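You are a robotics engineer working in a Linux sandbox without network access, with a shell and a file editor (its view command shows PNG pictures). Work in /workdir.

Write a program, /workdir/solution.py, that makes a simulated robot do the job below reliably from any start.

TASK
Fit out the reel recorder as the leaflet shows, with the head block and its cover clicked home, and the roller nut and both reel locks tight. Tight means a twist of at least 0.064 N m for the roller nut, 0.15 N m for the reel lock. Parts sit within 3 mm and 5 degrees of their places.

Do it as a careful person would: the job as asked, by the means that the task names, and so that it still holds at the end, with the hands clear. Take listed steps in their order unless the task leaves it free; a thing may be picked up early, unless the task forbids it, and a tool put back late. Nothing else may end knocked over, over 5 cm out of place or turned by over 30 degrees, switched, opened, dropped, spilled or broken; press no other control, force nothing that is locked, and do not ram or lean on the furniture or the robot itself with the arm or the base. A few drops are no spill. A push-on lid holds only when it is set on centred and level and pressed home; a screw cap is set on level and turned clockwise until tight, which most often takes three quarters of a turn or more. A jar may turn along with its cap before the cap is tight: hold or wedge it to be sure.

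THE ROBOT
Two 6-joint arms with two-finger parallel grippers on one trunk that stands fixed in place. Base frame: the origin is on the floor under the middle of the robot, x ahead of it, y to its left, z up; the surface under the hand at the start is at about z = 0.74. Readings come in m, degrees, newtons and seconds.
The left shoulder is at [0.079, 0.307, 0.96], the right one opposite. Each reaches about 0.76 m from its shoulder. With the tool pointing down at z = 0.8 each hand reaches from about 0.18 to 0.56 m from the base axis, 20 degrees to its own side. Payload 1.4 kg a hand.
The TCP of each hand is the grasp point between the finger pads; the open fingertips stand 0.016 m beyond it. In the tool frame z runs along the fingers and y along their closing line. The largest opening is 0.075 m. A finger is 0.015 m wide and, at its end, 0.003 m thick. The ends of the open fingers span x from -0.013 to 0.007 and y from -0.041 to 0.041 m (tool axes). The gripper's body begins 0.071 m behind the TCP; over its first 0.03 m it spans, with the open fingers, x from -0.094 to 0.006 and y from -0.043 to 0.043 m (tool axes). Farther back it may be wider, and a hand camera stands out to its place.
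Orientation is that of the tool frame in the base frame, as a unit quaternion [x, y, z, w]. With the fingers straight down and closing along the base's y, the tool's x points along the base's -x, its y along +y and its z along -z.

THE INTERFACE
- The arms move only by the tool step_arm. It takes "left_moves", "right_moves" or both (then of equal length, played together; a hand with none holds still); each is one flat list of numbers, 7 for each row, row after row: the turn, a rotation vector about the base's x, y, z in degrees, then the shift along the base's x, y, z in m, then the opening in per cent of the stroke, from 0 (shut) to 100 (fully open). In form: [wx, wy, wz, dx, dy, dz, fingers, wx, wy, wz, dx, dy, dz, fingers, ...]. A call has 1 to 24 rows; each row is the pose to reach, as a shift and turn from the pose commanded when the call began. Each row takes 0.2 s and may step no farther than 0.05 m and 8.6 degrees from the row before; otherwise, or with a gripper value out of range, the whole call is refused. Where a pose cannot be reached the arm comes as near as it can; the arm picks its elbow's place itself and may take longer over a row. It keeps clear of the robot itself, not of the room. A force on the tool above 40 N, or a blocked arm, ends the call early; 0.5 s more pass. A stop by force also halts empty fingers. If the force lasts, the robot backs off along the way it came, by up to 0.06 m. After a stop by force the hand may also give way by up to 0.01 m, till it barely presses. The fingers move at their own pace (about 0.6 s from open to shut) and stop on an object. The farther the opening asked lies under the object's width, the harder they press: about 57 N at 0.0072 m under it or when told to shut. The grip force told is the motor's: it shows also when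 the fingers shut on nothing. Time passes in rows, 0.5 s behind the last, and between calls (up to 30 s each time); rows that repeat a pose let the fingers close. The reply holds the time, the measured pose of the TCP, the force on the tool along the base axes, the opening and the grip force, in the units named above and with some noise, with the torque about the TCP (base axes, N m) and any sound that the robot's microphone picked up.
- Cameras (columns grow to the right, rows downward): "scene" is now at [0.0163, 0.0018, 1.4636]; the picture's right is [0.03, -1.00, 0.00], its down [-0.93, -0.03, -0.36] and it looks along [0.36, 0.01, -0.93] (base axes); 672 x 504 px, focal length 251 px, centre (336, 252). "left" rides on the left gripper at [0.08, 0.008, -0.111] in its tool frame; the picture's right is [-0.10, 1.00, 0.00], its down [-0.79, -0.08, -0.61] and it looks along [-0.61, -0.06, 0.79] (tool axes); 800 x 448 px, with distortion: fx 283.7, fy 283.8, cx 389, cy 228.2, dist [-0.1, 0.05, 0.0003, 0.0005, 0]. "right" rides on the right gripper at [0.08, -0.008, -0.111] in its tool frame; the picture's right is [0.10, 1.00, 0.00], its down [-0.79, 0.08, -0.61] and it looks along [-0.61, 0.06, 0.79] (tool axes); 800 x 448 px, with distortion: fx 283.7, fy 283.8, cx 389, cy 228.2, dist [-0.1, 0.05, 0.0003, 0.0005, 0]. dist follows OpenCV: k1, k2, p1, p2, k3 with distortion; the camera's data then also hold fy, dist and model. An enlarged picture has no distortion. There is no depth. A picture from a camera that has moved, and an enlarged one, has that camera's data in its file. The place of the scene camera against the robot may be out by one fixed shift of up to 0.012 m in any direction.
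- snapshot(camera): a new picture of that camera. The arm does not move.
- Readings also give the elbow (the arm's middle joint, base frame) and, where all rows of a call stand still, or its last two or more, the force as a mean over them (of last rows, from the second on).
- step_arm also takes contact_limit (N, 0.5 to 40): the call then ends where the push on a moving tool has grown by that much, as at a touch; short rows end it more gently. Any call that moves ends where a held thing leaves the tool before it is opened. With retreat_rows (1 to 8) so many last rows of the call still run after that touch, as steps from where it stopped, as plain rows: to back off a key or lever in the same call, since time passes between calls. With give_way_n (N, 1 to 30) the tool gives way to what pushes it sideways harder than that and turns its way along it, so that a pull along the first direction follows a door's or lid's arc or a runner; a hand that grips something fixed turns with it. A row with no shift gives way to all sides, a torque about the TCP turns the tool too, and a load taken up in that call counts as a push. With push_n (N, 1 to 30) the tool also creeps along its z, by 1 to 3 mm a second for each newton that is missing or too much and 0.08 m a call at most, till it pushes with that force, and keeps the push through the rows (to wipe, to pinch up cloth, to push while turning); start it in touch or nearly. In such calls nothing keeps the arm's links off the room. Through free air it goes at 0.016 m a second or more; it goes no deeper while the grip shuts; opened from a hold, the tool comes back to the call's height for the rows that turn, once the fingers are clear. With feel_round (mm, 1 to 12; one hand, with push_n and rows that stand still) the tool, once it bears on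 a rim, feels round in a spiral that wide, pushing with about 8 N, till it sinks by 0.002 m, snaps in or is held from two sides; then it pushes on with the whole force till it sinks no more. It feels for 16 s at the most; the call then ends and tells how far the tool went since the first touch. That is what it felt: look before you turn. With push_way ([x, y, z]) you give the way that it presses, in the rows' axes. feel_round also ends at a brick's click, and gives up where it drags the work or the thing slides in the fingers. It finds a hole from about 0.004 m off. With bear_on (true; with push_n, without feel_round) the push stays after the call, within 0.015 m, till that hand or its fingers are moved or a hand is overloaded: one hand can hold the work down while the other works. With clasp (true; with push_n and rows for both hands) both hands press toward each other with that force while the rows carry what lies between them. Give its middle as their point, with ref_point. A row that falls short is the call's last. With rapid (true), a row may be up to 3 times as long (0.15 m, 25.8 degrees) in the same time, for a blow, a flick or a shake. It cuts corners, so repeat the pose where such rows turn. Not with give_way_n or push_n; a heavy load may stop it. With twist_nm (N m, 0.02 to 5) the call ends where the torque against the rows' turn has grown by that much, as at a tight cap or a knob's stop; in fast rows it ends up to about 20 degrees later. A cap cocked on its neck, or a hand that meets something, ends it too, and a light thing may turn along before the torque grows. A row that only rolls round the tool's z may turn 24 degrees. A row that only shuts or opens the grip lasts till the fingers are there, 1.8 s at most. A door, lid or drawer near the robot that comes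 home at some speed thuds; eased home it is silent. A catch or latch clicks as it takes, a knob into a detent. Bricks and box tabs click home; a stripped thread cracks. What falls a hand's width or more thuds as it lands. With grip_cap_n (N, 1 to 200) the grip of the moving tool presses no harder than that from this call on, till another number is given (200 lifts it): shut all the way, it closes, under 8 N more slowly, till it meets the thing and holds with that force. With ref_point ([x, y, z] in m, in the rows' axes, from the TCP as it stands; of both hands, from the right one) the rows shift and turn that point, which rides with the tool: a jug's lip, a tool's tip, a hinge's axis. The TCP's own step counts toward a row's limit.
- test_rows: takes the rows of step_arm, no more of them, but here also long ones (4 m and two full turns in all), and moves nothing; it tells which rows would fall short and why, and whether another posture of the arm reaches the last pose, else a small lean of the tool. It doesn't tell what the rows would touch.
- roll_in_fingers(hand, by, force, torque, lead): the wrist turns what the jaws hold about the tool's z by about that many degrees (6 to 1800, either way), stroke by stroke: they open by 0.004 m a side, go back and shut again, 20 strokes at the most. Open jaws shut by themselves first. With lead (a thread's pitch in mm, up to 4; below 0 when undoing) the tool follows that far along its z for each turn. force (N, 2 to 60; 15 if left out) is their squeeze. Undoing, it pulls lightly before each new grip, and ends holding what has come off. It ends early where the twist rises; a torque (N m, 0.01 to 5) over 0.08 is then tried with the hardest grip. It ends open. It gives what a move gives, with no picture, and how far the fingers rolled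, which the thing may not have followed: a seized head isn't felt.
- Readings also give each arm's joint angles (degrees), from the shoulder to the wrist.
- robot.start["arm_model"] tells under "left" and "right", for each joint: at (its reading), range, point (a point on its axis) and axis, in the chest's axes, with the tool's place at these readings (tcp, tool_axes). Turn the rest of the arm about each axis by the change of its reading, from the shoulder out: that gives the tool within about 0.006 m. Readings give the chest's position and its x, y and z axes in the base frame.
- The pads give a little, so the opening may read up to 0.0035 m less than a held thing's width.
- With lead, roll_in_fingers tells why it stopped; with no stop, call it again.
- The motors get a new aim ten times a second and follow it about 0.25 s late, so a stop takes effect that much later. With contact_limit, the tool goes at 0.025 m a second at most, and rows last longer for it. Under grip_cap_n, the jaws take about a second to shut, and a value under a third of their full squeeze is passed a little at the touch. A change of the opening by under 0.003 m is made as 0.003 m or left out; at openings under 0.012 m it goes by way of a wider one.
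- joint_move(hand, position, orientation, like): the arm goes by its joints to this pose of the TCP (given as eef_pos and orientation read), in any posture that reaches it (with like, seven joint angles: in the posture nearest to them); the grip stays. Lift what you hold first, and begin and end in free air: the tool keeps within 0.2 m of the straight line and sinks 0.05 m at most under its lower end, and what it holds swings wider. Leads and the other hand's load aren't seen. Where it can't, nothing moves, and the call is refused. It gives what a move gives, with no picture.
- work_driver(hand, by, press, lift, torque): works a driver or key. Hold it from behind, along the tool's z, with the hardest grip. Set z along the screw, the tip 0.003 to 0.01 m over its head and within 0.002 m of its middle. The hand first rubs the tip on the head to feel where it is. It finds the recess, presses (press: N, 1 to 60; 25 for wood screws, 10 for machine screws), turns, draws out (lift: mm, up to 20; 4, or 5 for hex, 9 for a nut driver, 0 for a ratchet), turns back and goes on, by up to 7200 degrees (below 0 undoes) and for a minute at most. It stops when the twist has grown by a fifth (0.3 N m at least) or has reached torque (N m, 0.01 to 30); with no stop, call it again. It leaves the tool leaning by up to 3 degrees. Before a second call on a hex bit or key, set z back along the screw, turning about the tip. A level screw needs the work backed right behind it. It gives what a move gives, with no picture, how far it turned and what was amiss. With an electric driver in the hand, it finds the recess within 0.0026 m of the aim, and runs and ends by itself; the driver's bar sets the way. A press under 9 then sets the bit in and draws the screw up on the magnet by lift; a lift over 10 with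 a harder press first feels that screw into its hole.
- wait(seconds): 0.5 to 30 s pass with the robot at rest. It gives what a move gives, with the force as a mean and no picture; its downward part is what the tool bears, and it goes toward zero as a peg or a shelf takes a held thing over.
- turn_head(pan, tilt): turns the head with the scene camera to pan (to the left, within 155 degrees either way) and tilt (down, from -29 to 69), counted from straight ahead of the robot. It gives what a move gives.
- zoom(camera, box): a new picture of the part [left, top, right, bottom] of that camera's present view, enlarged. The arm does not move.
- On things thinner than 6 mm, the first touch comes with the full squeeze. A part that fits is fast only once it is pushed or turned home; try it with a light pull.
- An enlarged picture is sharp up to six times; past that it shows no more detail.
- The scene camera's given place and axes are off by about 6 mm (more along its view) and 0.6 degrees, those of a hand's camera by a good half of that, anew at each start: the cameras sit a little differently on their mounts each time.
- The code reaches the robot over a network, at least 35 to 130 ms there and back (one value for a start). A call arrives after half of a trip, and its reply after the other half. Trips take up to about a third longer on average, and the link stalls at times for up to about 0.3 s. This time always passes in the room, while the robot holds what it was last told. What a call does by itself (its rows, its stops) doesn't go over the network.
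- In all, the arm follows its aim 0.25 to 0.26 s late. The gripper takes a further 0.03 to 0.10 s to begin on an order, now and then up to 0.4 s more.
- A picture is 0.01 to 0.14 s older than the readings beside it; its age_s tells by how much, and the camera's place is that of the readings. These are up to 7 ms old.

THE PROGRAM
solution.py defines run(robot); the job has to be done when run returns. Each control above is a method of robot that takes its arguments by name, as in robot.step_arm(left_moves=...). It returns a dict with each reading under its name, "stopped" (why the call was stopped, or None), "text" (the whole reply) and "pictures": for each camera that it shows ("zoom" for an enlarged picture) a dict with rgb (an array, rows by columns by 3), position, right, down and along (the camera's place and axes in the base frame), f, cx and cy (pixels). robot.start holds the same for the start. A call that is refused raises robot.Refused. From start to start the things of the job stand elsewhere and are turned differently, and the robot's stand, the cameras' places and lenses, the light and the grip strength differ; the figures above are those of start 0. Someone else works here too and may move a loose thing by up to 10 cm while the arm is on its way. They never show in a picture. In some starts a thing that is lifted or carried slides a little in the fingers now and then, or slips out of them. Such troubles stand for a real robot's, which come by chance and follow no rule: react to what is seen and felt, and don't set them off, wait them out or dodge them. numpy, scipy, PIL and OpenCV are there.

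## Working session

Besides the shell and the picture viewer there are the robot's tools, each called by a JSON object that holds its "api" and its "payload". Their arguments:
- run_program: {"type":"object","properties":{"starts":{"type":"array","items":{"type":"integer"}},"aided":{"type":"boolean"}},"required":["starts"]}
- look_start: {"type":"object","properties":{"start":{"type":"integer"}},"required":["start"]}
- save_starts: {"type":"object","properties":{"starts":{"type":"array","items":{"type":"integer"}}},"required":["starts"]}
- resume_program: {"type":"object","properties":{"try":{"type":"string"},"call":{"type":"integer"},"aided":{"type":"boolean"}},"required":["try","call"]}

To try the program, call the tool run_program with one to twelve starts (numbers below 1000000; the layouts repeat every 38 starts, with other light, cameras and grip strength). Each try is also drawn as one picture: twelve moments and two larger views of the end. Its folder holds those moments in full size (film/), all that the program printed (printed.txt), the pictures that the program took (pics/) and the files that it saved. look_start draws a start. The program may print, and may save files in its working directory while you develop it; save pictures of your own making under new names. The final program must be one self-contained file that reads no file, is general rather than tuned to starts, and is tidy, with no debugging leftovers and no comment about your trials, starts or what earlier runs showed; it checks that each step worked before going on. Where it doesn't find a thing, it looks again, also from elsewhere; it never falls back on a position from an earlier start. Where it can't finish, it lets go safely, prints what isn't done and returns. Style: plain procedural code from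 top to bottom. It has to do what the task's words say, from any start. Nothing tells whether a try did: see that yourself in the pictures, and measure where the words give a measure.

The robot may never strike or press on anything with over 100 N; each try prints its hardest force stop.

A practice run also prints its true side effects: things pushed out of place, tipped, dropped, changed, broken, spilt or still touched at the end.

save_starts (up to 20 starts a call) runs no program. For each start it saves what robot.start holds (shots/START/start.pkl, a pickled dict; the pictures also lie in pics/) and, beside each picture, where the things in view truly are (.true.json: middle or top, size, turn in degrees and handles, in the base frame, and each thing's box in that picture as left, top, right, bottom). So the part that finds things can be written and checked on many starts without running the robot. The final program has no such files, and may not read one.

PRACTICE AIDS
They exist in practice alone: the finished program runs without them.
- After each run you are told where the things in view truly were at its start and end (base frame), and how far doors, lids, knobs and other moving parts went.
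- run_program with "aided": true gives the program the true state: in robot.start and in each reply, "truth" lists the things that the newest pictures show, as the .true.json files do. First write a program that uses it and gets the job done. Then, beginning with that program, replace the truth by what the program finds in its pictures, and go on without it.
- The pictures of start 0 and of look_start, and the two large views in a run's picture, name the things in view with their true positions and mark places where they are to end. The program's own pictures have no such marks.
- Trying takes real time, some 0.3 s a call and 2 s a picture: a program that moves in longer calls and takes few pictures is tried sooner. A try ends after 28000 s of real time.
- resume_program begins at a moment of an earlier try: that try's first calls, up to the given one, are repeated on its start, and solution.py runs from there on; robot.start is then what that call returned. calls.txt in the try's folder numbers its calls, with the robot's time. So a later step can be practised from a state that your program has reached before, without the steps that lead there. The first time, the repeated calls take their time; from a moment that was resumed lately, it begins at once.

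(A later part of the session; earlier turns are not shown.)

```bash
cd /workdir && cat src/e_motion.py src/f_looking.py
```

```text
# ---------------------------------------------------------------- moving
# Each joint trails its aim by its friction, so every aim is set that much ahead.

def lead_for(angles, sense):
    friction = np.array([0.3, 0.85 + 0.75 * abs(math.sin(angles[1])), 0.75, 0.6, 0.6, 0.55])
    return (sense * friction - [0, 0.15, 0.15, 0, 0, 0]) * DEG


def take_readings(job, reply):
    job.reply = reply
    job.clicked = job.clicked or "snap" in reply["text"] or "click" in reply["text"]
    for arm in job.arms:
        angles = arm.zero + arm.scale * np.delete(reply[f"{arm.hand}_joint angles"], 2)
        update_angles(arm, angles, read_pose(reply, arm.hand), 0.06 * DEG)
        arm.opening = reply[f"{arm.hand}_opening"]
    return reply


def rest(job, seconds=0.5):
    return take_readings(job, job.robot.wait(seconds=seconds))


def row_lengths(arm, path, stride, sweep):
    poses = forward(arm, path)
    steps = np.array([gap(before, after) for before, after in zip(poses, poses[1:])])
    return np.maximum(norm(steps[:, :3], axis=1) / stride, norm(steps[:, 3:], axis=1) / sweep)


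def send(job, arm, aims, **options):
    """Plays joint aims as rows, and tells whether they ran to their end."""
    aims = np.vstack([arm.aim, np.clip(aims, arm.limits[0] + 0.5 * DEG, arm.limits[1] - 0.5 * DEG)])
    while (lengths := row_lengths(arm, aims, 0.047, 8.2 * DEG)).max() > 1:
        long = np.flatnonzero(lengths > 1)
        aims = np.insert(aims, long + 1, (aims[long] + aims[long + 1]) / 2, 0)
    for batch in np.array_split(aims[1:], math.ceil((len(aims) - 1) / 24)):
        origin = forward(arm, arm.aim)
        steps = [gap(origin, pose) for pose in forward(arm, batch)]
        rows = [float(value) for step in steps for value in (*step[3:] / DEG, *step[:3], arm.fingers)]
        reply = take_readings(job, job.robot.step_arm(**{f"{arm.hand}_moves": rows}, **options))
        arm.aim, arm.adrift = batch[-1], arm.adrift or "out of reach" in reply["text"]
        trace(job, arm, "send", len(batch), options)  # DEV
        if reply["stopped"]:
            for each in job.arms:
                each.aim, each.adrift = each.angles.copy(), False
            return False
    return True


def take_bearings(job, arm):
    """After a row fell short the commanded pose is unknown: sets it anew, in free air."""
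    pose = forward(arm, arm.angles)
    try:
        reply = job.robot.joint_move(hand=arm.hand, position=pose[:3, 3].tolist(), like=list(job.reply[f"{arm.hand}_joint angles"]),
                                     orientation=Rotation.from_matrix(pose[:3, :3]).as_quat().tolist())
    except job.robot.Refused:
        return
    arm.aim, arm.adrift = arm.angles.copy(), False
    take_readings(job, reply)
    trace(job, arm, "bearings")  # DEV


def bearing(arm, angles, force):
    """How far the joints' springs must be wound for the finger tips to exert a force."""
    return jacobian(arm, angles, apply(tool_pose(arm, angles), [0, 0, 0.012]))[:3].T @ force / JOINT_STIFFNESS


def follow(job, arm, path, stride=0.035, hold=1, down=0.0, **options):
    """Leads the arm through a list of joint angles and eases it in at the end, bearing down so hard."""
    path = np.vstack([arm.angles, path])
    path = np.vstack([path[:1]] + [np.linspace(before, after, 5)[1:] for before, after in zip(path, path[1:])])
    marks = np.r_[0, np.cumsum(row_lengths(arm, path, stride, min(7 * DEG, stride * 4)) + 1e-9)]
    count = math.ceil(marks[-1])
    stops = marks[-1] / count * np.r_[0.4, np.arange(1, count), count - 0.3, count]
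    goals = np.array([np.interp(stops, marks, column) for column in path.T]).T
    anchor, sense, aims = path[0], np.zeros(6), []
    for goal in goals:
        moving = np.abs(goal - anchor) > 0.02 * DEG
        sense, anchor = np.where(moving, np.sign(goal - anchor), sense), np.where(moving, goal, anchor)
        aims.append(goal + lead_for(goal, sense) + arm.stuck * (arm.stuck * sense > 0) + bearing(arm, goal, [0, 0, -down]))
    done = send(job, arm, aims + aims[-1:] * hold, **options)
    stayed = np.abs(arm.angles - path[0]) < 0.06 * DEG
    arm.stuck = stayed * sense * np.minimum(np.maximum(arm.stuck * sense, 0) + 0.15 * DEG, 0.6 * DEG)
    return done


def straight(job, arm, goal, stride=0.02, **options):
    """Moves the tool along a straight line."""
    here = tool_pose(arm)
    step = gap(here, goal)
    count = math.ceil(norm(step[:3]) / 0.01 + norm(step[3:]) / 0.1) + 1
    poses = np.array([moved(here, step * part) for part in np.linspace(0, 1, count + 1)[1:]])
    return follow(job, arm, within_reach(arm, poses, LEAST_BEND / 2), stride, **options)


def nudge(job, arm, miss, weights, point):
    """Takes out a miss (shift of a point, turn) with the joints that can do it most exactly."""
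    slopes, miss = weights @ jacobian(arm, arm.angles, point), weights @ miss
    best = None
    for joints in itertools.product((False, True), repeat=6):
        used = slopes * joints
        change = np.linalg.solve(used.T @ used + np.eye(6) / (8 * DEG) ** 2, used.T @ miss)
        cost = ((used @ change - miss) ** 2).sum() + ((used * JOINT_SCATTER) ** 2).sum()
        if any(joints) and (best is None or cost < best[0]):
            best = cost, change
    follow(job, arm, [arm.angles + best[1]], 0.01, hold=2)


def settle(job, arm, goal, riding, allowed, slant=(0, 0), tries=8):
    """Brings a frame that rides with the tool to a goal.

    Allowed are the misses across, in height, in tilt and in heading; with a slant, a miss
    across counts from the line that rises at that slant from the goal.
    """
    weights = np.diag(1 / np.array(allowed)[[0, 0, 1, 2, 2, 3]])
    weights[:2, 2] = -np.array(slant) / allowed[0]
    for attempt in range(tries + 1):
        here = tool_pose(arm) @ riding
        miss = gap(here, goal)
        sizes = weights @ miss
        note("  settle", attempt, sizes * np.array(allowed)[[0, 0, 1, 2, 2, 3]] * [1e3, 1e3, 1e3, 57, 57, 57])  # DEV
        if max(norm(sizes[:2]), abs(sizes[2]), norm(sizes[3:5]), abs(sizes[5])) < 1 + attempt / 16:
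            return attempt
        if attempt < tries:
            nudge(job, arm, miss, weights, here[:3, 3])
    return tries + 1


def press(job, arm, angles, force):
    """Bears down with about this force where the arm has these angles; the joints' springs give the force."""
    wound = bearing(arm, angles, [0, 0, -force])
    aim = angles + wound + lead_for(angles, np.clip(wound * JOINT_STIFFNESS / 0.3, -1, 1)) * (force > 0)
    return send(job, arm, list(np.linspace(arm.aim, aim, 4)[1:]) + [aim] * 2)


def grip(job, arm, opening, **options):
    """Sets the fingers and waits for them, while the arm pushes no way."""
    arm.fingers = float(np.clip(100 * opening / STROKE, 0, 100))
    send(job, arm, [arm.angles] * (3 if opening else 6), **options)


# ---------------------------------------------------------------- looking with the hands' cameras

def look(job, arm):
    """A picture from a hand's camera, placed by the present calibration."""
    view = prepare(job.robot.snapshot(camera=arm.hand)["pictures"][arm.hand])
    update_angles(arm, arm.angles, view.pose @ inv(arm.given_mount), 0.12 * DEG)
    view.pose = tool_pose(arm) @ arm.mount
    view.hand = placed(hand_shape(arm.opening), inv(arm.mount))
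    return view


def enlarge(job, camera, view, points, most=5.0):
    """An enlarged picture of what lies round these points (base frame)."""
    spots = pixels(view, apply(inv(view.pose), points))
    scale = np.clip(1 / (np.ptp(spots, axis=0) / view.size).max(), 1, most)
    half = view.size / scale / 2
    middle = np.clip((spots.min(0) + spots.max(0)) / 2, half, view.size - half)
    box = [int(value) for value in (*middle - half, *middle + half)]
    close = prepare(job.robot.zoom(camera=camera, box=box)["pictures"]["zoom"])
    close.pose = view.pose
    return close


def box_corners(kind, spare=0.0):
    half = (kind.half + spare) / MM
    return np.vstack([rectangle(0, 0, *half, z) for z in (-spare / MM, (kind.height + spare) / MM)]) * MM


def fit_mount(arm, view):
    """Finds from the open fingers in a picture where the camera truly sits on the hand."""
    shape, prior = finger_shape(arm.opening), inv(arm.given_mount)
    for seed in ((0, 0, 0), (0, 3, 0), (0, -3, 0), (3, 0, 3), (-3, 0, -3), (3, 0, -3), (-3, 0, 3)):
        fit = refine([view], shape, prior @ shift(*np.array(seed) * MM), [0.004] * 3 + [0.003] * 3, (), (12, 8, 6, 4, 2.5, 1.5, 1), prior)
        if fit.share > arm.mount_share:
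            arm.mount, arm.mount_share = inv(fit.pose), fit.share
        if arm.mount_share > 0.9:
            break


def plain_shape(kind):
    """A reel may turn and is a mere drum when it is not the thing looked for."""
    return PLAIN_REEL if kind.round and kind.period else kind.shape


def deck_shape(job):
    """The deck with all that has been fitted to it."""
    return DECK + [piece for part in job.parts if part.seated for piece in placed(plain_shape(part.kind), part.seat)]


def sight_deck(job, view, reach=0.0, blockers=()):
    """Fits the deck in a hand's picture, in the camera's frame; None where it does not show."""
    shape, guess, blockers = deck_shape(job), inv(view.pose) @ job.recorder, view.hand + list(blockers)
    fit = refine([view], shape, guess, [0.02] * 3 + [0.06] * 3, blockers, (10, 8, 6, 4, 2.5, 1.5, 1))
    if reach and fit.share < 0.8:
        for seed in scan(view, shape, guess, reach, 0.003, np.arange(-6, 7, 3) * DEG, blockers):
            other = refine([view], shape, seed, [0.02] * 3 + [0.06] * 3, blockers, (10, 8, 6, 4, 2.5, 1.5, 1))
            fit = max(fit, other, key=lambda each: each.share)
    note("  deck", round(fit.share, 2), fit.count, tw(inv(guess) @ fit.pose), fit.doubt * [1e3, 1e3, 1e3, 57, 57, 57])  # DEV
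    return fit if fit.share > 0.55 and fit.count > 60 else None


def calibrate(job, arm, view, fit):
    """Adds a sighting of the deck, and fits both arms' joint offsets and sag and the recorder's place to all of them."""
    job.sightings.append((arm, arm.angles.copy(), fit))
    spread = np.r_[[0.01, 0.01, 2 * DEG], 2 * ([1.5 * DEG] * 6 + [0.001, 0.001, 0.006])]

    def use(values):
        x, y, yaw = job.surveyed + values[:3] * spread[:3]
        job.recorder = upright(x, y, job.table + DECK_HEIGHT, yaw)
        for each, own in zip(job.arms, (values * spread)[3:].reshape(2, 9)):
            each.offsets, each.sag = own[:6], own[6:]

    def misses(values):
        use(values)
        found = [to_twist(inv(tool_pose(each, angles)) @ job.recorder @ inv(each.mount @ seen.pose))
                 / np.hypot([0.001] * 3 + [0.3 * DEG] * 3, seen.doubt[[0, 0, 2, 3, 3, 5]]) for each, angles, seen in job.sightings]
        return np.concatenate(found + [values])

    job.calibration = least_squares(misses, job.calibration, loss="soft_l1", f_scale=2.0, max_nfev=8).x
    use(job.calibration)
    view.pose = tool_pose(arm) @ arm.mount


def likeness(colours, table, colour):
    """How well colours match one that is given against the table's."""
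    ratio = np.log((colours + 2) / (table + 2))
    tints = np.stack([ratio.mean(-1), ratio[..., 0] - ratio[..., 1], ratio[..., 2] - ratio[..., 1]], -1)
    return np.exp(-0.5 * (((tints - colour) / (np.array([0.3, 0.1, 0.1]) + 0.17 * np.abs(colour))) ** 2).sum(-1))


def top_colour(view, kind, pose):
    """The colour of a part's top, if it has this pose in the camera's frame."""
    return np.median(colours_at(view.rgb, pixels(view, apply(pose, circle(0, 0, kind.ring, kind.height / MM)[None] * MM)))[0], 0)


def fit_part(view, kind, guess, spread, blockers, reach, yaws=(0.0,)):
    """The best fit of a part near a guess, both in the camera's frame."""
    seeds = [guess] + scan(view, kind.shape, guess, reach, max(0.0007, reach / 12), yaws, blockers)
    spread = [*spread[:5], spread[5] if kind.period else 1e-4]
    fits = [refine([view], kind.shape, seed, spread, blockers, (4, 3, 2, 1.5, 1, 0.6, 0.4)) for seed in seeds]
    return max(fits, key=lambda fit: fit.share)
```

```bash
cd /workdir && cat src/g_planning.py src/h_survey.py
```

```text
# ---------------------------------------------------------------- keeping clear of things

def box_points(low, high, spacing):
    """Points on the faces of a box (mm)."""
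    ticks = [np.linspace(a, b, max(2, math.ceil((b - a) / spacing) + 1)) for a, b in zip(low, high)]
    points = np.stack(np.meshgrid(*ticks), -1).reshape(-1, 3)
    return points[((points == low) | (points == high)).any(1)] * MM


BODY_POINTS = np.vstack([box_points((-96, -56, -120), (10, 56, -69), 40), box_points((60, -28, -142), (108, 28, -88), 30),
                         box_points((-84, -40, -280), (-4, 40, -160), 80)])


def finger_points(opening):
    levels = np.array(FINGER[::-1], float)
    points = []
    for z in (15, 7, -1, -10, -20, -32, -50):
        front, back, thick = (np.interp(z, levels[:, 0], levels[:, column]) for column in (1, 2, 3))
        for x, out in ((front, 0), (back, 0), ((front + back) / 2, 0), (front, thick), (back, thick)):
            points += [(x, side * (opening / MM / 2 + out), z) for side in (-1, 1)]
    return np.array(points) * MM


def obstacle(pose, half_x, half_y, height, rounded=False):
    return inv(pose @ shift(0, 0, height / 2)), np.array([half_x, half_y, height / 2]), rounded


def obstacles(job, but=None):
    if job.recorder is None or job.leaflet is None:
        return []
    found = [obstacle(job.recorder @ shift(0, -0.002, -DECK_HEIGHT), 0.153, 0.115, DECK_HEIGHT),
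             obstacle(job.leaflet @ turn("x", -LEAFLET_LEAN) @ shift(0, 0.025, -0.01), 0.218, 0.031, 0.325),
             obstacle(job.leaflet @ shift(0, 0.13, 0), 0.215, 0.07, 0.2)]
    found += [obstacle(job.recorder @ shift(x * MM, y * MM, 0), radius * MM, radius * MM, top * MM, True) for x, y, radius, top in POSTS]
    for part in job.parts:
        pose, spare = (job.recorder @ part.seat, 0.0) if part.seated else (part.pose, 0.004)
        if part is not but and pose is not None:
            found.append(obstacle(pose, *part.kind.half + spare, part.kind.height, part.kind.round))
    return found


def clearance(points, things):
    """The least distance from each set of points to any obstacle, up to 0.03 m."""
    least = np.full(points.shape[:-2], 0.03)
    low, high = points.min(-2), points.max(-2)
    for into, half, rounded in things:
        middle = -into[:3, 3] @ into[:3, :3]
        near = norm(np.clip(middle, low, high) - middle, axis=-1) < norm(half) + 0.03
        local = np.abs(apply(into, points[near]))
        if rounded:
            local[..., 0], local[..., 1] = np.hypot(local[..., 0], local[..., 1]), 0
        over = local - half
        distance = norm(np.maximum(over, 0), axis=-1) + np.minimum(over.max(-1), 0)
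        least[near] = np.minimum(least[near], distance.min(-1, initial=0.03))
    return least


def carried(poses, points):
    return points @ np.swapaxes(poses[..., :3, :3], -1, -2) + poses[..., None, :3, 3]


def joint_room(arm, angles):
    """How far each set of angles is from the nearest limit or from a straight elbow."""
    room = np.minimum(angles - arm.limits[0], arm.limits[1] - angles).min(-1)
    return np.minimum(room, np.minimum(angles[..., 2], (angles + arm.offsets)[..., 2]) - LEAST_BEND)


def pose_costs(job, arm, poses, opening, things, rise):
    """How awkward it is to bring the tool down to each of these poses from so much higher."""
    angles = angles_for(arm, poses)
    room = np.minimum(joint_room(arm, angles), joint_room(arm, angles_for(arm, shift(0, 0, rise) @ poses)))
    costs = np.where(room > 3 * DEG, 3 * np.exp(-room / (10 * DEG)) + 0.3 * angles[..., 5] ** 2 + 2 * angles[..., 4] ** 2, np.inf)
    fine = np.isfinite(costs)
    body = carried(poses[fine], BODY_POINTS)
    body_room = np.minimum(clearance(body, things), body[..., 2].min(-1, initial=9) - job.table) - 0.002
    room = np.minimum(clearance(carried(poses[fine], finger_points(opening)), things) + 0.004, body_room / 2 + 0.002)
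    costs[fine] += np.where(room > 0.004, 8 * np.exp(-(room - 0.004) / 0.003), 30 + (0.004 - room) * 3000)
    return costs


# ---------------------------------------------------------------- choosing how to hold a part

def hold_pose(kind, heading_angle, pitch):
    """The tool in a part's frame: the closing line level, the finger tips just above the part's foot."""
    tool = turn("z", heading_angle - math.pi / 2) @ turn("y", math.pi - pitch)
    tips = apply(tool, [(x * MM, 0, z * MM) for z, front, back, _ in FINGER[:2] for x in (front, back)])
    pinch = apply(tool, [-1.5 * MM, 0, 9 * MM])
    return shift(-pinch[0], -pinch[1], kind.low - tips[:, 2].min()) @ tool


def holds_of(kind):
    turns = (0, math.pi) if kind.period > math.pi else (0,)
    sways = (0, -15 * DEG, 15 * DEG) if kind.half[0] > 0.05 else (0,)
    return [SimpleNamespace(tool=hold_pose(kind, angle + extra + sway, pitch), width=width, pitch=pitch, slack=(1.5 if kind.period else 8) * DEG,
                            opening=min(STROKE, width + 0.018), cost=5 * pitch + 4 * pitch ** 2 + abs(sway) + 10 * width)
            for angle, width in kind.grips for extra in turns for sway in sways for pitch in np.arange(0, 55, 6) * DEG]


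def look_alikes(pose, period):
    return pose @ axis_turns(2, np.arange(0, 2 * math.pi - 0.01, period or 15 * DEG))


def hold_costs(job, part, holds, poses, rise):
    """Costs by arm, hold and part pose."""
    things = obstacles(job, part)
    return np.array([[pose_costs(job, arm, poses @ hold.tool, hold.opening, things, rise) for hold in holds] for arm in job.arms])


def seat_options(job, part):
    """The poses in which a part may go onto its seat, and a cost for those that differ from the leaflet's."""
    poses = look_alikes(job.recorder @ part.seat, 0 if part.kind.round else part.kind.period)
    period = part.kind.period or 1e-9
    return poses, np.array([4.0 * (abs(wrap(heading(inv(poses[0]) @ pose), period)) > 0.01) for pose in poses])


def free_spots(job, part):
    """Clear places on the table, amid the things that stood on it at the start."""
    ticks = np.arange(-0.4, 0.41, 0.035)
    spots = np.stack(np.meshgrid(ticks, ticks), -1).reshape(-1, 2) + job.recorder[:2, 3]
    spots = spots[(spots @ job.ground[:, :2].T + job.ground[:, 2]).max(1) < 0.01]
    poses = np.array([upright(x, y, job.table) for x, y in spots])
    radius = part.kind.half.max() / MM
    rings = np.vstack([circle(0, 0, radius * share, 8, 16) for share in (0.1, 0.55, 1)]) * MM
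    poses = poses[clearance(carried(poses, rings), obstacles(job, part)) > 0.02]
    return poses[np.argsort(norm(poses[:, :2, 3] - [0.3, 0], axis=1))[:50]]


def plan_move(job, part):
    """Chooses arm and hold; and a stop on the table where no hold reaches both part and seat well."""
    holds = holds_of(part.kind)
    own = np.array([hold.cost for hold in holds])
    lying = look_alikes(part.pose, part.kind.period)
    seats, unlike = seat_options(job, part)
    taking = hold_costs(job, part, holds, lying, 0.03)
    seating = (hold_costs(job, part, holds, seats, 0.035) + unlike).min(2) + own
    total = taking.min(2) + seating
    side, number = np.unravel_index(total.argmin(), total.shape)
    cost, stop = total[side, number], None
    spots = free_spots(job, part) if cost > RELAY_COST + seating.min() else []
    for spot in spots:
        turned = look_alikes(spot, 30 * DEG)
        there = hold_costs(job, part, holds, turned, 0.03)
        alike = round(part.kind.period / (30 * DEG)) or 1
        there = there.reshape(*there.shape[:2], -1, alike).min(2)
        bringing = there + (taking.min(2) + own / 2)[..., None]
        relays = bringing + (there + seating[..., None]).min((0, 1)) + RELAY_COST + norm(spot[:2, 3] - part.pose[:2, 3])
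        if relays.min() < cost:
            side, number, index = np.unravel_index(relays.argmin(), relays.shape)
            cost, stop = relays.min(), turned[index]
    return SimpleNamespace(arm=job.arms[side], hold=holds[number], pose=lying[taking[side, number].argmin()], stop=stop, cost=cost)


def plan_strokes(job, part):
    """Chooses arm, hold and the first and last heading for the longest strokes round a threaded post."""
    holds, headings = holds_of(part.kind), np.arange(0, 360, 5) * DEG
    poses = job.recorder @ part.seat @ axis_turns(2, headings)
    best = None
    for arm, by_hold in zip(job.arms, hold_costs(job, part, holds, poses, 0.015)):
        for hold, costs in zip(holds, by_hold):
            rolls = angles_for(arm, poses @ hold.tool)[:, 5]
            for first in np.flatnonzero(np.isfinite(costs)):
                run = (first - np.arange(41)) % len(poses)
                smooth = np.r_[True, np.abs(np.diff(rolls[run])) < 20 * DEG].cumprod()
                spans = np.arange(41) * 5 * DEG
                total = np.maximum.accumulate(costs[run]) + hold.cost + 25 / (spans + 0.01) + 1e3 * (1 - smooth)
                if best is None or total.min() < best.cost:
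                    best = SimpleNamespace(arm=arm, hold=hold, first=headings[first], span=spans[total.argmin()], cost=total.min())
    return best


# ---------------------------------------------------------------- travelling

def way_up(arm, pose, height, inward):
    """Angles that lead from a pose up to a height, and then toward the arm's own foot."""
    back = np.r_[arm.base[:2] - pose[:2, 3], 0]
    top = np.array([0, 0, max(0.0, height - pose[2, 3])])
    steps = [top * part for part in (0.25, 0.5, 0.75, 1)] + [top + back * min(inward / norm(back), 0.4)]
    return within_reach(arm, np.array([shift(*step) @ pose for step in steps]), 2 * LEAST_BEND)


def travel(job, arm, goal):
    """Goes up, across and down to a pose, by the first way that is clear."""
    things, here, end = obstacles(job, arm.held), tool_pose(arm), within_reach(arm, goal, LEAST_BEND)
    points = np.vstack([BODY_POINTS, finger_points(arm.opening)])
    if arm.held:
        points = np.vstack([points, apply(arm.holding, box_points((*-arm.held.kind.half / MM, 0), (*arm.held.kind.half / MM, 5), 25))])
    best = None
    for height, inward in ((0, 0), (0.17, 0), (0.2, 0), (0.19, 0.06), (0.23, 0.12), (0.28, 0.18)):
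        up, down = way_up(arm, here, job.table + height, inward), way_up(arm, goal, job.table + height, inward)
        path = np.vstack([up, np.linspace(up[-1], down[-1], 24), down[::-1], end])
        cloud = carried(tool_pose(arm, path), points)
        room = np.minimum(clearance(cloud, things), cloud[..., 2].min(1) - job.table)
        margin = room[5:-5].min() - min(0.025, room[0], room[-1]) if height == 0 else room[3:-4].min() - 0.02
        if best is None or margin > best[0]:
            best = margin, path
        if margin > -0.002:
            break
    note("travel", arm.hand, height, inward, round(best[0], 3), end / DEG)  # DEV
    done = follow(job, arm, best[1], hold=2)
    if done and arm.adrift:
        take_bearings(job, arm)
        done = follow(job, arm, [end], hold=2)
    return done


def park(job, arm):
    side = 1 if arm.hand == "left" else -1
    goal = shift(*arm.base[:2], job.table + 0.25) @ turn("z", side * 75 * DEG) @ shift(0.22, 0, 0) @ turn("y", math.pi)
    if norm(gap(tool_pose(arm), goal)[:3]) > 0.04:
        travel(job, arm, goal)


def make_room(job, arm):
    for other in job.arms:
        if other is not arm:
            park(job, other)


# ---------------------------------------------------------------- finding things on the table

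def recorder_body(job):
    return placed([slab(0, 0, 153, 111, -70, 1)], job.recorder, True)


def furniture(job):
    """What hides parts of the table."""
    card = LEAFLET[0].points / MM
    return (recorder_body(job) + placed(deck_shape(job), job.recorder, True)
            + placed([solid([card - [0, 3, 0], card + [0, 8, 0]])], job.leaflet, True))


def top_view(job, views, cell=0.002):
    """The table from straight above, pieced together from views taken at one place."""
    ticks = np.meshgrid(np.arange(0.12, 0.9, cell), np.arange(-0.7, 0.84, cell), indexing="ij")
    points = np.stack([*ticks, np.full(ticks[0].shape, job.table + 0.016)], -1)
    seen = apply(inv(views[0].pose), points).astype(np.float32)
    rgb, shown = np.zeros(points.shape, np.float32), np.zeros(ticks[0].shape, bool)
    for view in views:
        spots = pixels(view, seen)
        inside = (spots > 1).all(-1) & (spots < view.size - 2).all(-1) & (norm(seen[..., :2], axis=-1) < 2 * seen[..., 2])
        rgb[inside], shown = colours_at(view.rgb, spots)[inside], shown | inside
    wood = rgb[shown & (rgb[..., 0] > 1.4 * rgb[..., 2]) & (rgb[..., 1] > 1.15 * rgb[..., 2]) & (rgb[..., 0] > 90)]
    table = np.median(wood if len(wood) else rgb.reshape(-1, 3), 0)
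    return SimpleNamespace(views=views, eye=views[0].pose[:3, 3], points=points, rgb=rgb, shown=shown, cell=cell, table=table)


def patches(top, colour, radius, height, count, weight=1.0):
    """The places at this height where patches of this colour and size show best."""
    match = (likeness(top.rgb, top.table, colour) * top.shown).astype(np.float32)
    sigma = radius / top.cell
    score = (cv2.GaussianBlur(match, (0, 0), 0.6 * sigma) - cv2.GaussianBlur(match, (0, 0), 1.2 * sigma)) * weight
    peaks = np.flatnonzero((score >= cv2.dilate(score, np.ones((2 * int(sigma) + 1,) * 2, np.uint8))) & (score > 0.02))
    rays = top.points.reshape(-1, 3)[peaks[np.argsort(-score.ravel()[peaks])[:count]]] - top.eye
    return top.eye + rays * ((height - top.eye[2]) / rays[:, 2:])


def sharpest(views, place):
    """Of the enlarged views, the one that has a place nearest to its middle; else the plain one."""
    off_middle = [np.abs(pixels(view, apply(inv(view.pose), place)) / view.size - 0.5).max() for view in views[1:]]
    return views[np.argmin([0.47] + off_middle)]


def find_recorder(job, view):
    """Fits the deck where it last stood, or else to each pair of dark discs that could be its turntables."""
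    shape, into = deck_shape(job), inv(view.pose)

    def best_of(seeds):
        fits = [refine([view], shape, seed, [0.01, 0.01, 0.008, 0.01, 0.01, 0.05], (), (6, 4, 3, 2.5, 2, 1.5, 1)) for seed in seeds]
        note("recorder", [round(fit.share, 2) for fit in fits])  # DEV
        return max((fit for fit in fits if fit.share > 0.6), key=lambda fit: fit.share, default=None)

    if job.recorder is not None:
        guess = into @ job.recorder
        best = best_of([guess]) or best_of(scan(view, shape, guess, 0.12, 0.004, np.arange(-30, 31, 3) * DEG, keep=6))
    else:
        discs = patches(top_view(job, [view]), BLACK, 0.028, job.table + DECK_HEIGHT + 0.006, 14)[:, :2]
        best = best_of(into @ upright(*(one + two) / 2, job.table + DECK_HEIGHT, math.atan2(*(two - one)[::-1])) @ shift(0, -0.043, 0)
                       for one, two in itertools.permutations(discs, 2) if abs(norm(two - one) - 0.154) < 0.012)
    return best and view.pose @ best.pose


def find_leaflet(job, view):
    """The card that leans behind the recorder: the middle of its lower edge."""
    into = inv(view.pose)
    guess = into @ upright(job.recorder[0, 3] + 0.24, job.recorder[1, 3], job.table, -90 * DEG)
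    fits = [refine([view], LEAFLET, seed, [0.02, 0.02, 0.003, 0.01, 0.005, 0.06], placed(recorder_body(job), into), (6, 4, 3, 2, 1.5))
            for seed in scan(view, LEAFLET, guess, 0.24, 0.008, np.arange(-12, 13, 3) * DEG, keep=6)]
    best = max(fits, key=lambda fit: fit.share)
    note("leaflet", [round(fit.share, 2) for fit in fits])  # DEV
    pose = view.pose @ best.pose
    return upright(*pose[:2, 3], job.table, heading(pose)) if best.share > 0.45 else None


def find_parts(job, top, kind, blockers=()):
    """What may be parts of one kind on the table, as (sureness, kind, pose)."""
    radius, into = math.sqrt(kind.half.prod()), inv(top.views[0].pose)
    blockers = placed(furniture(job), into) + list(blockers)
    bare = cv2.GaussianBlur((likeness(top.rgb, top.table, WOOD) > 0.2).astype(np.float32), (0, 0), (radius + 0.01) / top.cell)
    places = patches(top, kind.colour, radius, job.table + kind.height, 14, bare)
    found = []
    for place in places[~covered(apply(into, places), np.zeros(3), blockers)][:5]:
        view, yaws = sharpest(top.views, place), np.arange(0, kind.period or 1e-9, 6 * DEG)
        fit = fit_part(view, kind, into @ upright(*place[:2], job.table), [0.01, 0.01, 0.004, 0.01, 0.01, 0.06], blockers, 0.004 + radius / 2, yaws)
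        match = likeness(top_colour(view, kind, fit.pose), top.table, kind.colour)
        pose = view.pose @ fit.pose
        ray = pose[:3, 3] - top.eye
        foot = top.eye + ray * (job.table - top.eye[2]) / ray[2]
        found.append((fit.share * match ** 0.25 * min(1, fit.count / 25), kind, upright(*foot, heading(pose))))
    return found


def assign(job, top, parts, blockers=()):
    """Gives each of these parts the surest find of its kind that lies on no other part."""
    finds = [find for name in {part.name for part in parts} for find in find_parts(job, top, KINDS[name], blockers)]
    for part in parts:
        part.pose = None
    for sureness, kind, pose in sorted(finds, key=lambda find: -find[0]):
        taken = any(norm((other.pose - pose)[:2, 3]) < 0.8 * (other.kind.half.min() + kind.half.min())
                    for other in job.parts if other.pose is not None and not other.seated)
        part = next((part for part in parts if part.kind is kind and part.pose is None), None)
        if part and sureness > 0.5 and not taken:
            part.pose = pose
            note("found", part.name, round(sureness, 2), tw(pose)[[0, 1, 5]])  # DEV


def scene_view(job):
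    """A picture from the head, with both arms out of the way."""
    for arm in job.arms:
        park(job, arm)
    view = prepare(job.robot.snapshot(camera="scene")["pictures"]["scene"])
    view.pose = job.scene_fix @ view.pose
    return view


def aim_head(job, pan, tilt):
    take_readings(job, job.robot.turn_head(pan=pan, tilt=tilt))


def survey_furniture(job):
    """Finds the recorder and the leaflet."""
    for pose in HEAD_POSES:
        aim_head(job, *pose)
        view = scene_view(job)
        seen = find_recorder(job, view)
        if seen is not None:
            job.recorder = upright(*seen[:2, 3], job.table + DECK_HEIGHT, heading(seen))
            level = shift(0, 0, job.recorder[2, 3] - seen[2, 3])
            job.scene_fix, view.pose = level @ job.scene_fix, level @ view.pose
            job.leaflet = find_leaflet(job, view)
            if job.leaflet is not None:
                return True
    return False


def survey_parts(job, parts):
    view = scene_view(job)
    tiles = [enlarge(job, "scene", view, rectangle(x, y, 0.125, 0.19, job.table)) for x in (0.26, 0.48, 0.7) for y in (-0.44, -0.1, 0.24, 0.58)]
    assign(job, top_view(job, [view] + tiles), parts)


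def loose_parts(job):
    return [part for part in job.parts if not part.seated and all(arm.held is not part for arm in job.arms)]


def lookout(job, arm, bearing_angle, distance, height, roll=0.0, pitch=0.0):
    """A picture from a hand that is held this far out from its arm's foot."""
    make_room(job, arm)
    travel(job, arm, upright(*arm.base[:2], job.table + height, bearing_angle) @ shift(distance, 0, 0) @ turn("z", roll) @ turn("y", math.pi - pitch))
    rest(job)
    return look(job, arm)


def find_again(job, part):
    """Looks over the whole table for all loose parts; then with the hands' cameras, also behind the recorder."""
    survey_parts(job, loose_parts(job))
    for arm, angle in itertools.product(job.arms, (0, 25, 50, -30)):
        if part.pose is None:
            view = lookout(job, arm, angle * DEG * (1 if arm.hand == "right" else -1), 0.43, 0.22, pitch=10 * DEG)
            assign(job, top_view(job, [view]), [other for other in loose_parts(job) if other.pose is None], view.hand)
    return part.pose is not None


def calibrate_arms(job):
    """Shows the deck to each hand from several sides; all that the head has seen then moves with the recorder."""
    before = job.recorder
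    job.surveyed, job.sightings, job.calibration[:3] = np.array([*before[:2, 3], heading(before)]), [], 0
    for arm in job.arms:
        toward = job.recorder[:2, 3] - arm.base[:2]
        for nearer, roll, pitch in ((0, 0, 0), (0.06, 60, 0), (0, -50, 10), (0.03, 0, 25), (0.08, 0, 10), (0.03, 30, 10), (0.03, -25, 0)):
            if sum(sighting[0] is arm for sighting in job.sightings) < 4:
                view = lookout(job, arm, math.atan2(toward[1], toward[0]), min(norm(toward) - 0.03, 0.42) - nearer, 0.18, roll * DEG, pitch * DEG)
                if arm.mount_share < 0.9 and not arm.held:
                    fit_mount(arm, view)
                    view.pose = tool_pose(arm) @ arm.mount
                fit = sight_deck(job, view, 0.035, held_blockers(arm))
                if fit:
                    calibrate(job, arm, view, fit)
        note("CALIB", arm.hand, arm.offsets / DEG, arm.sag * 1000, round(arm.mount_share, 2), tw(job.recorder))  # DEV
    change = job.recorder @ inv(before)
    job.scene_fix, job.leaflet = change @ job.scene_fix, change @ job.leaflet
    return all(any(sighting[0] is arm for sighting in job.sightings) for arm in job.arms)


def follow_recorder(job):
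    """Looks from the head whether the recorder has been moved, and if so measures it anew."""
    seen = find_recorder(job, scene_view(job))
    if seen is not None and (norm((seen - job.recorder)[:2, 3]) > 0.006 or abs(wrap(heading(seen) - heading(job.recorder))) > 2 * DEG):
        job.recorder = upright(*seen[:2, 3], job.table + DECK_HEIGHT, heading(seen))
        calibrate_arms(job)
```

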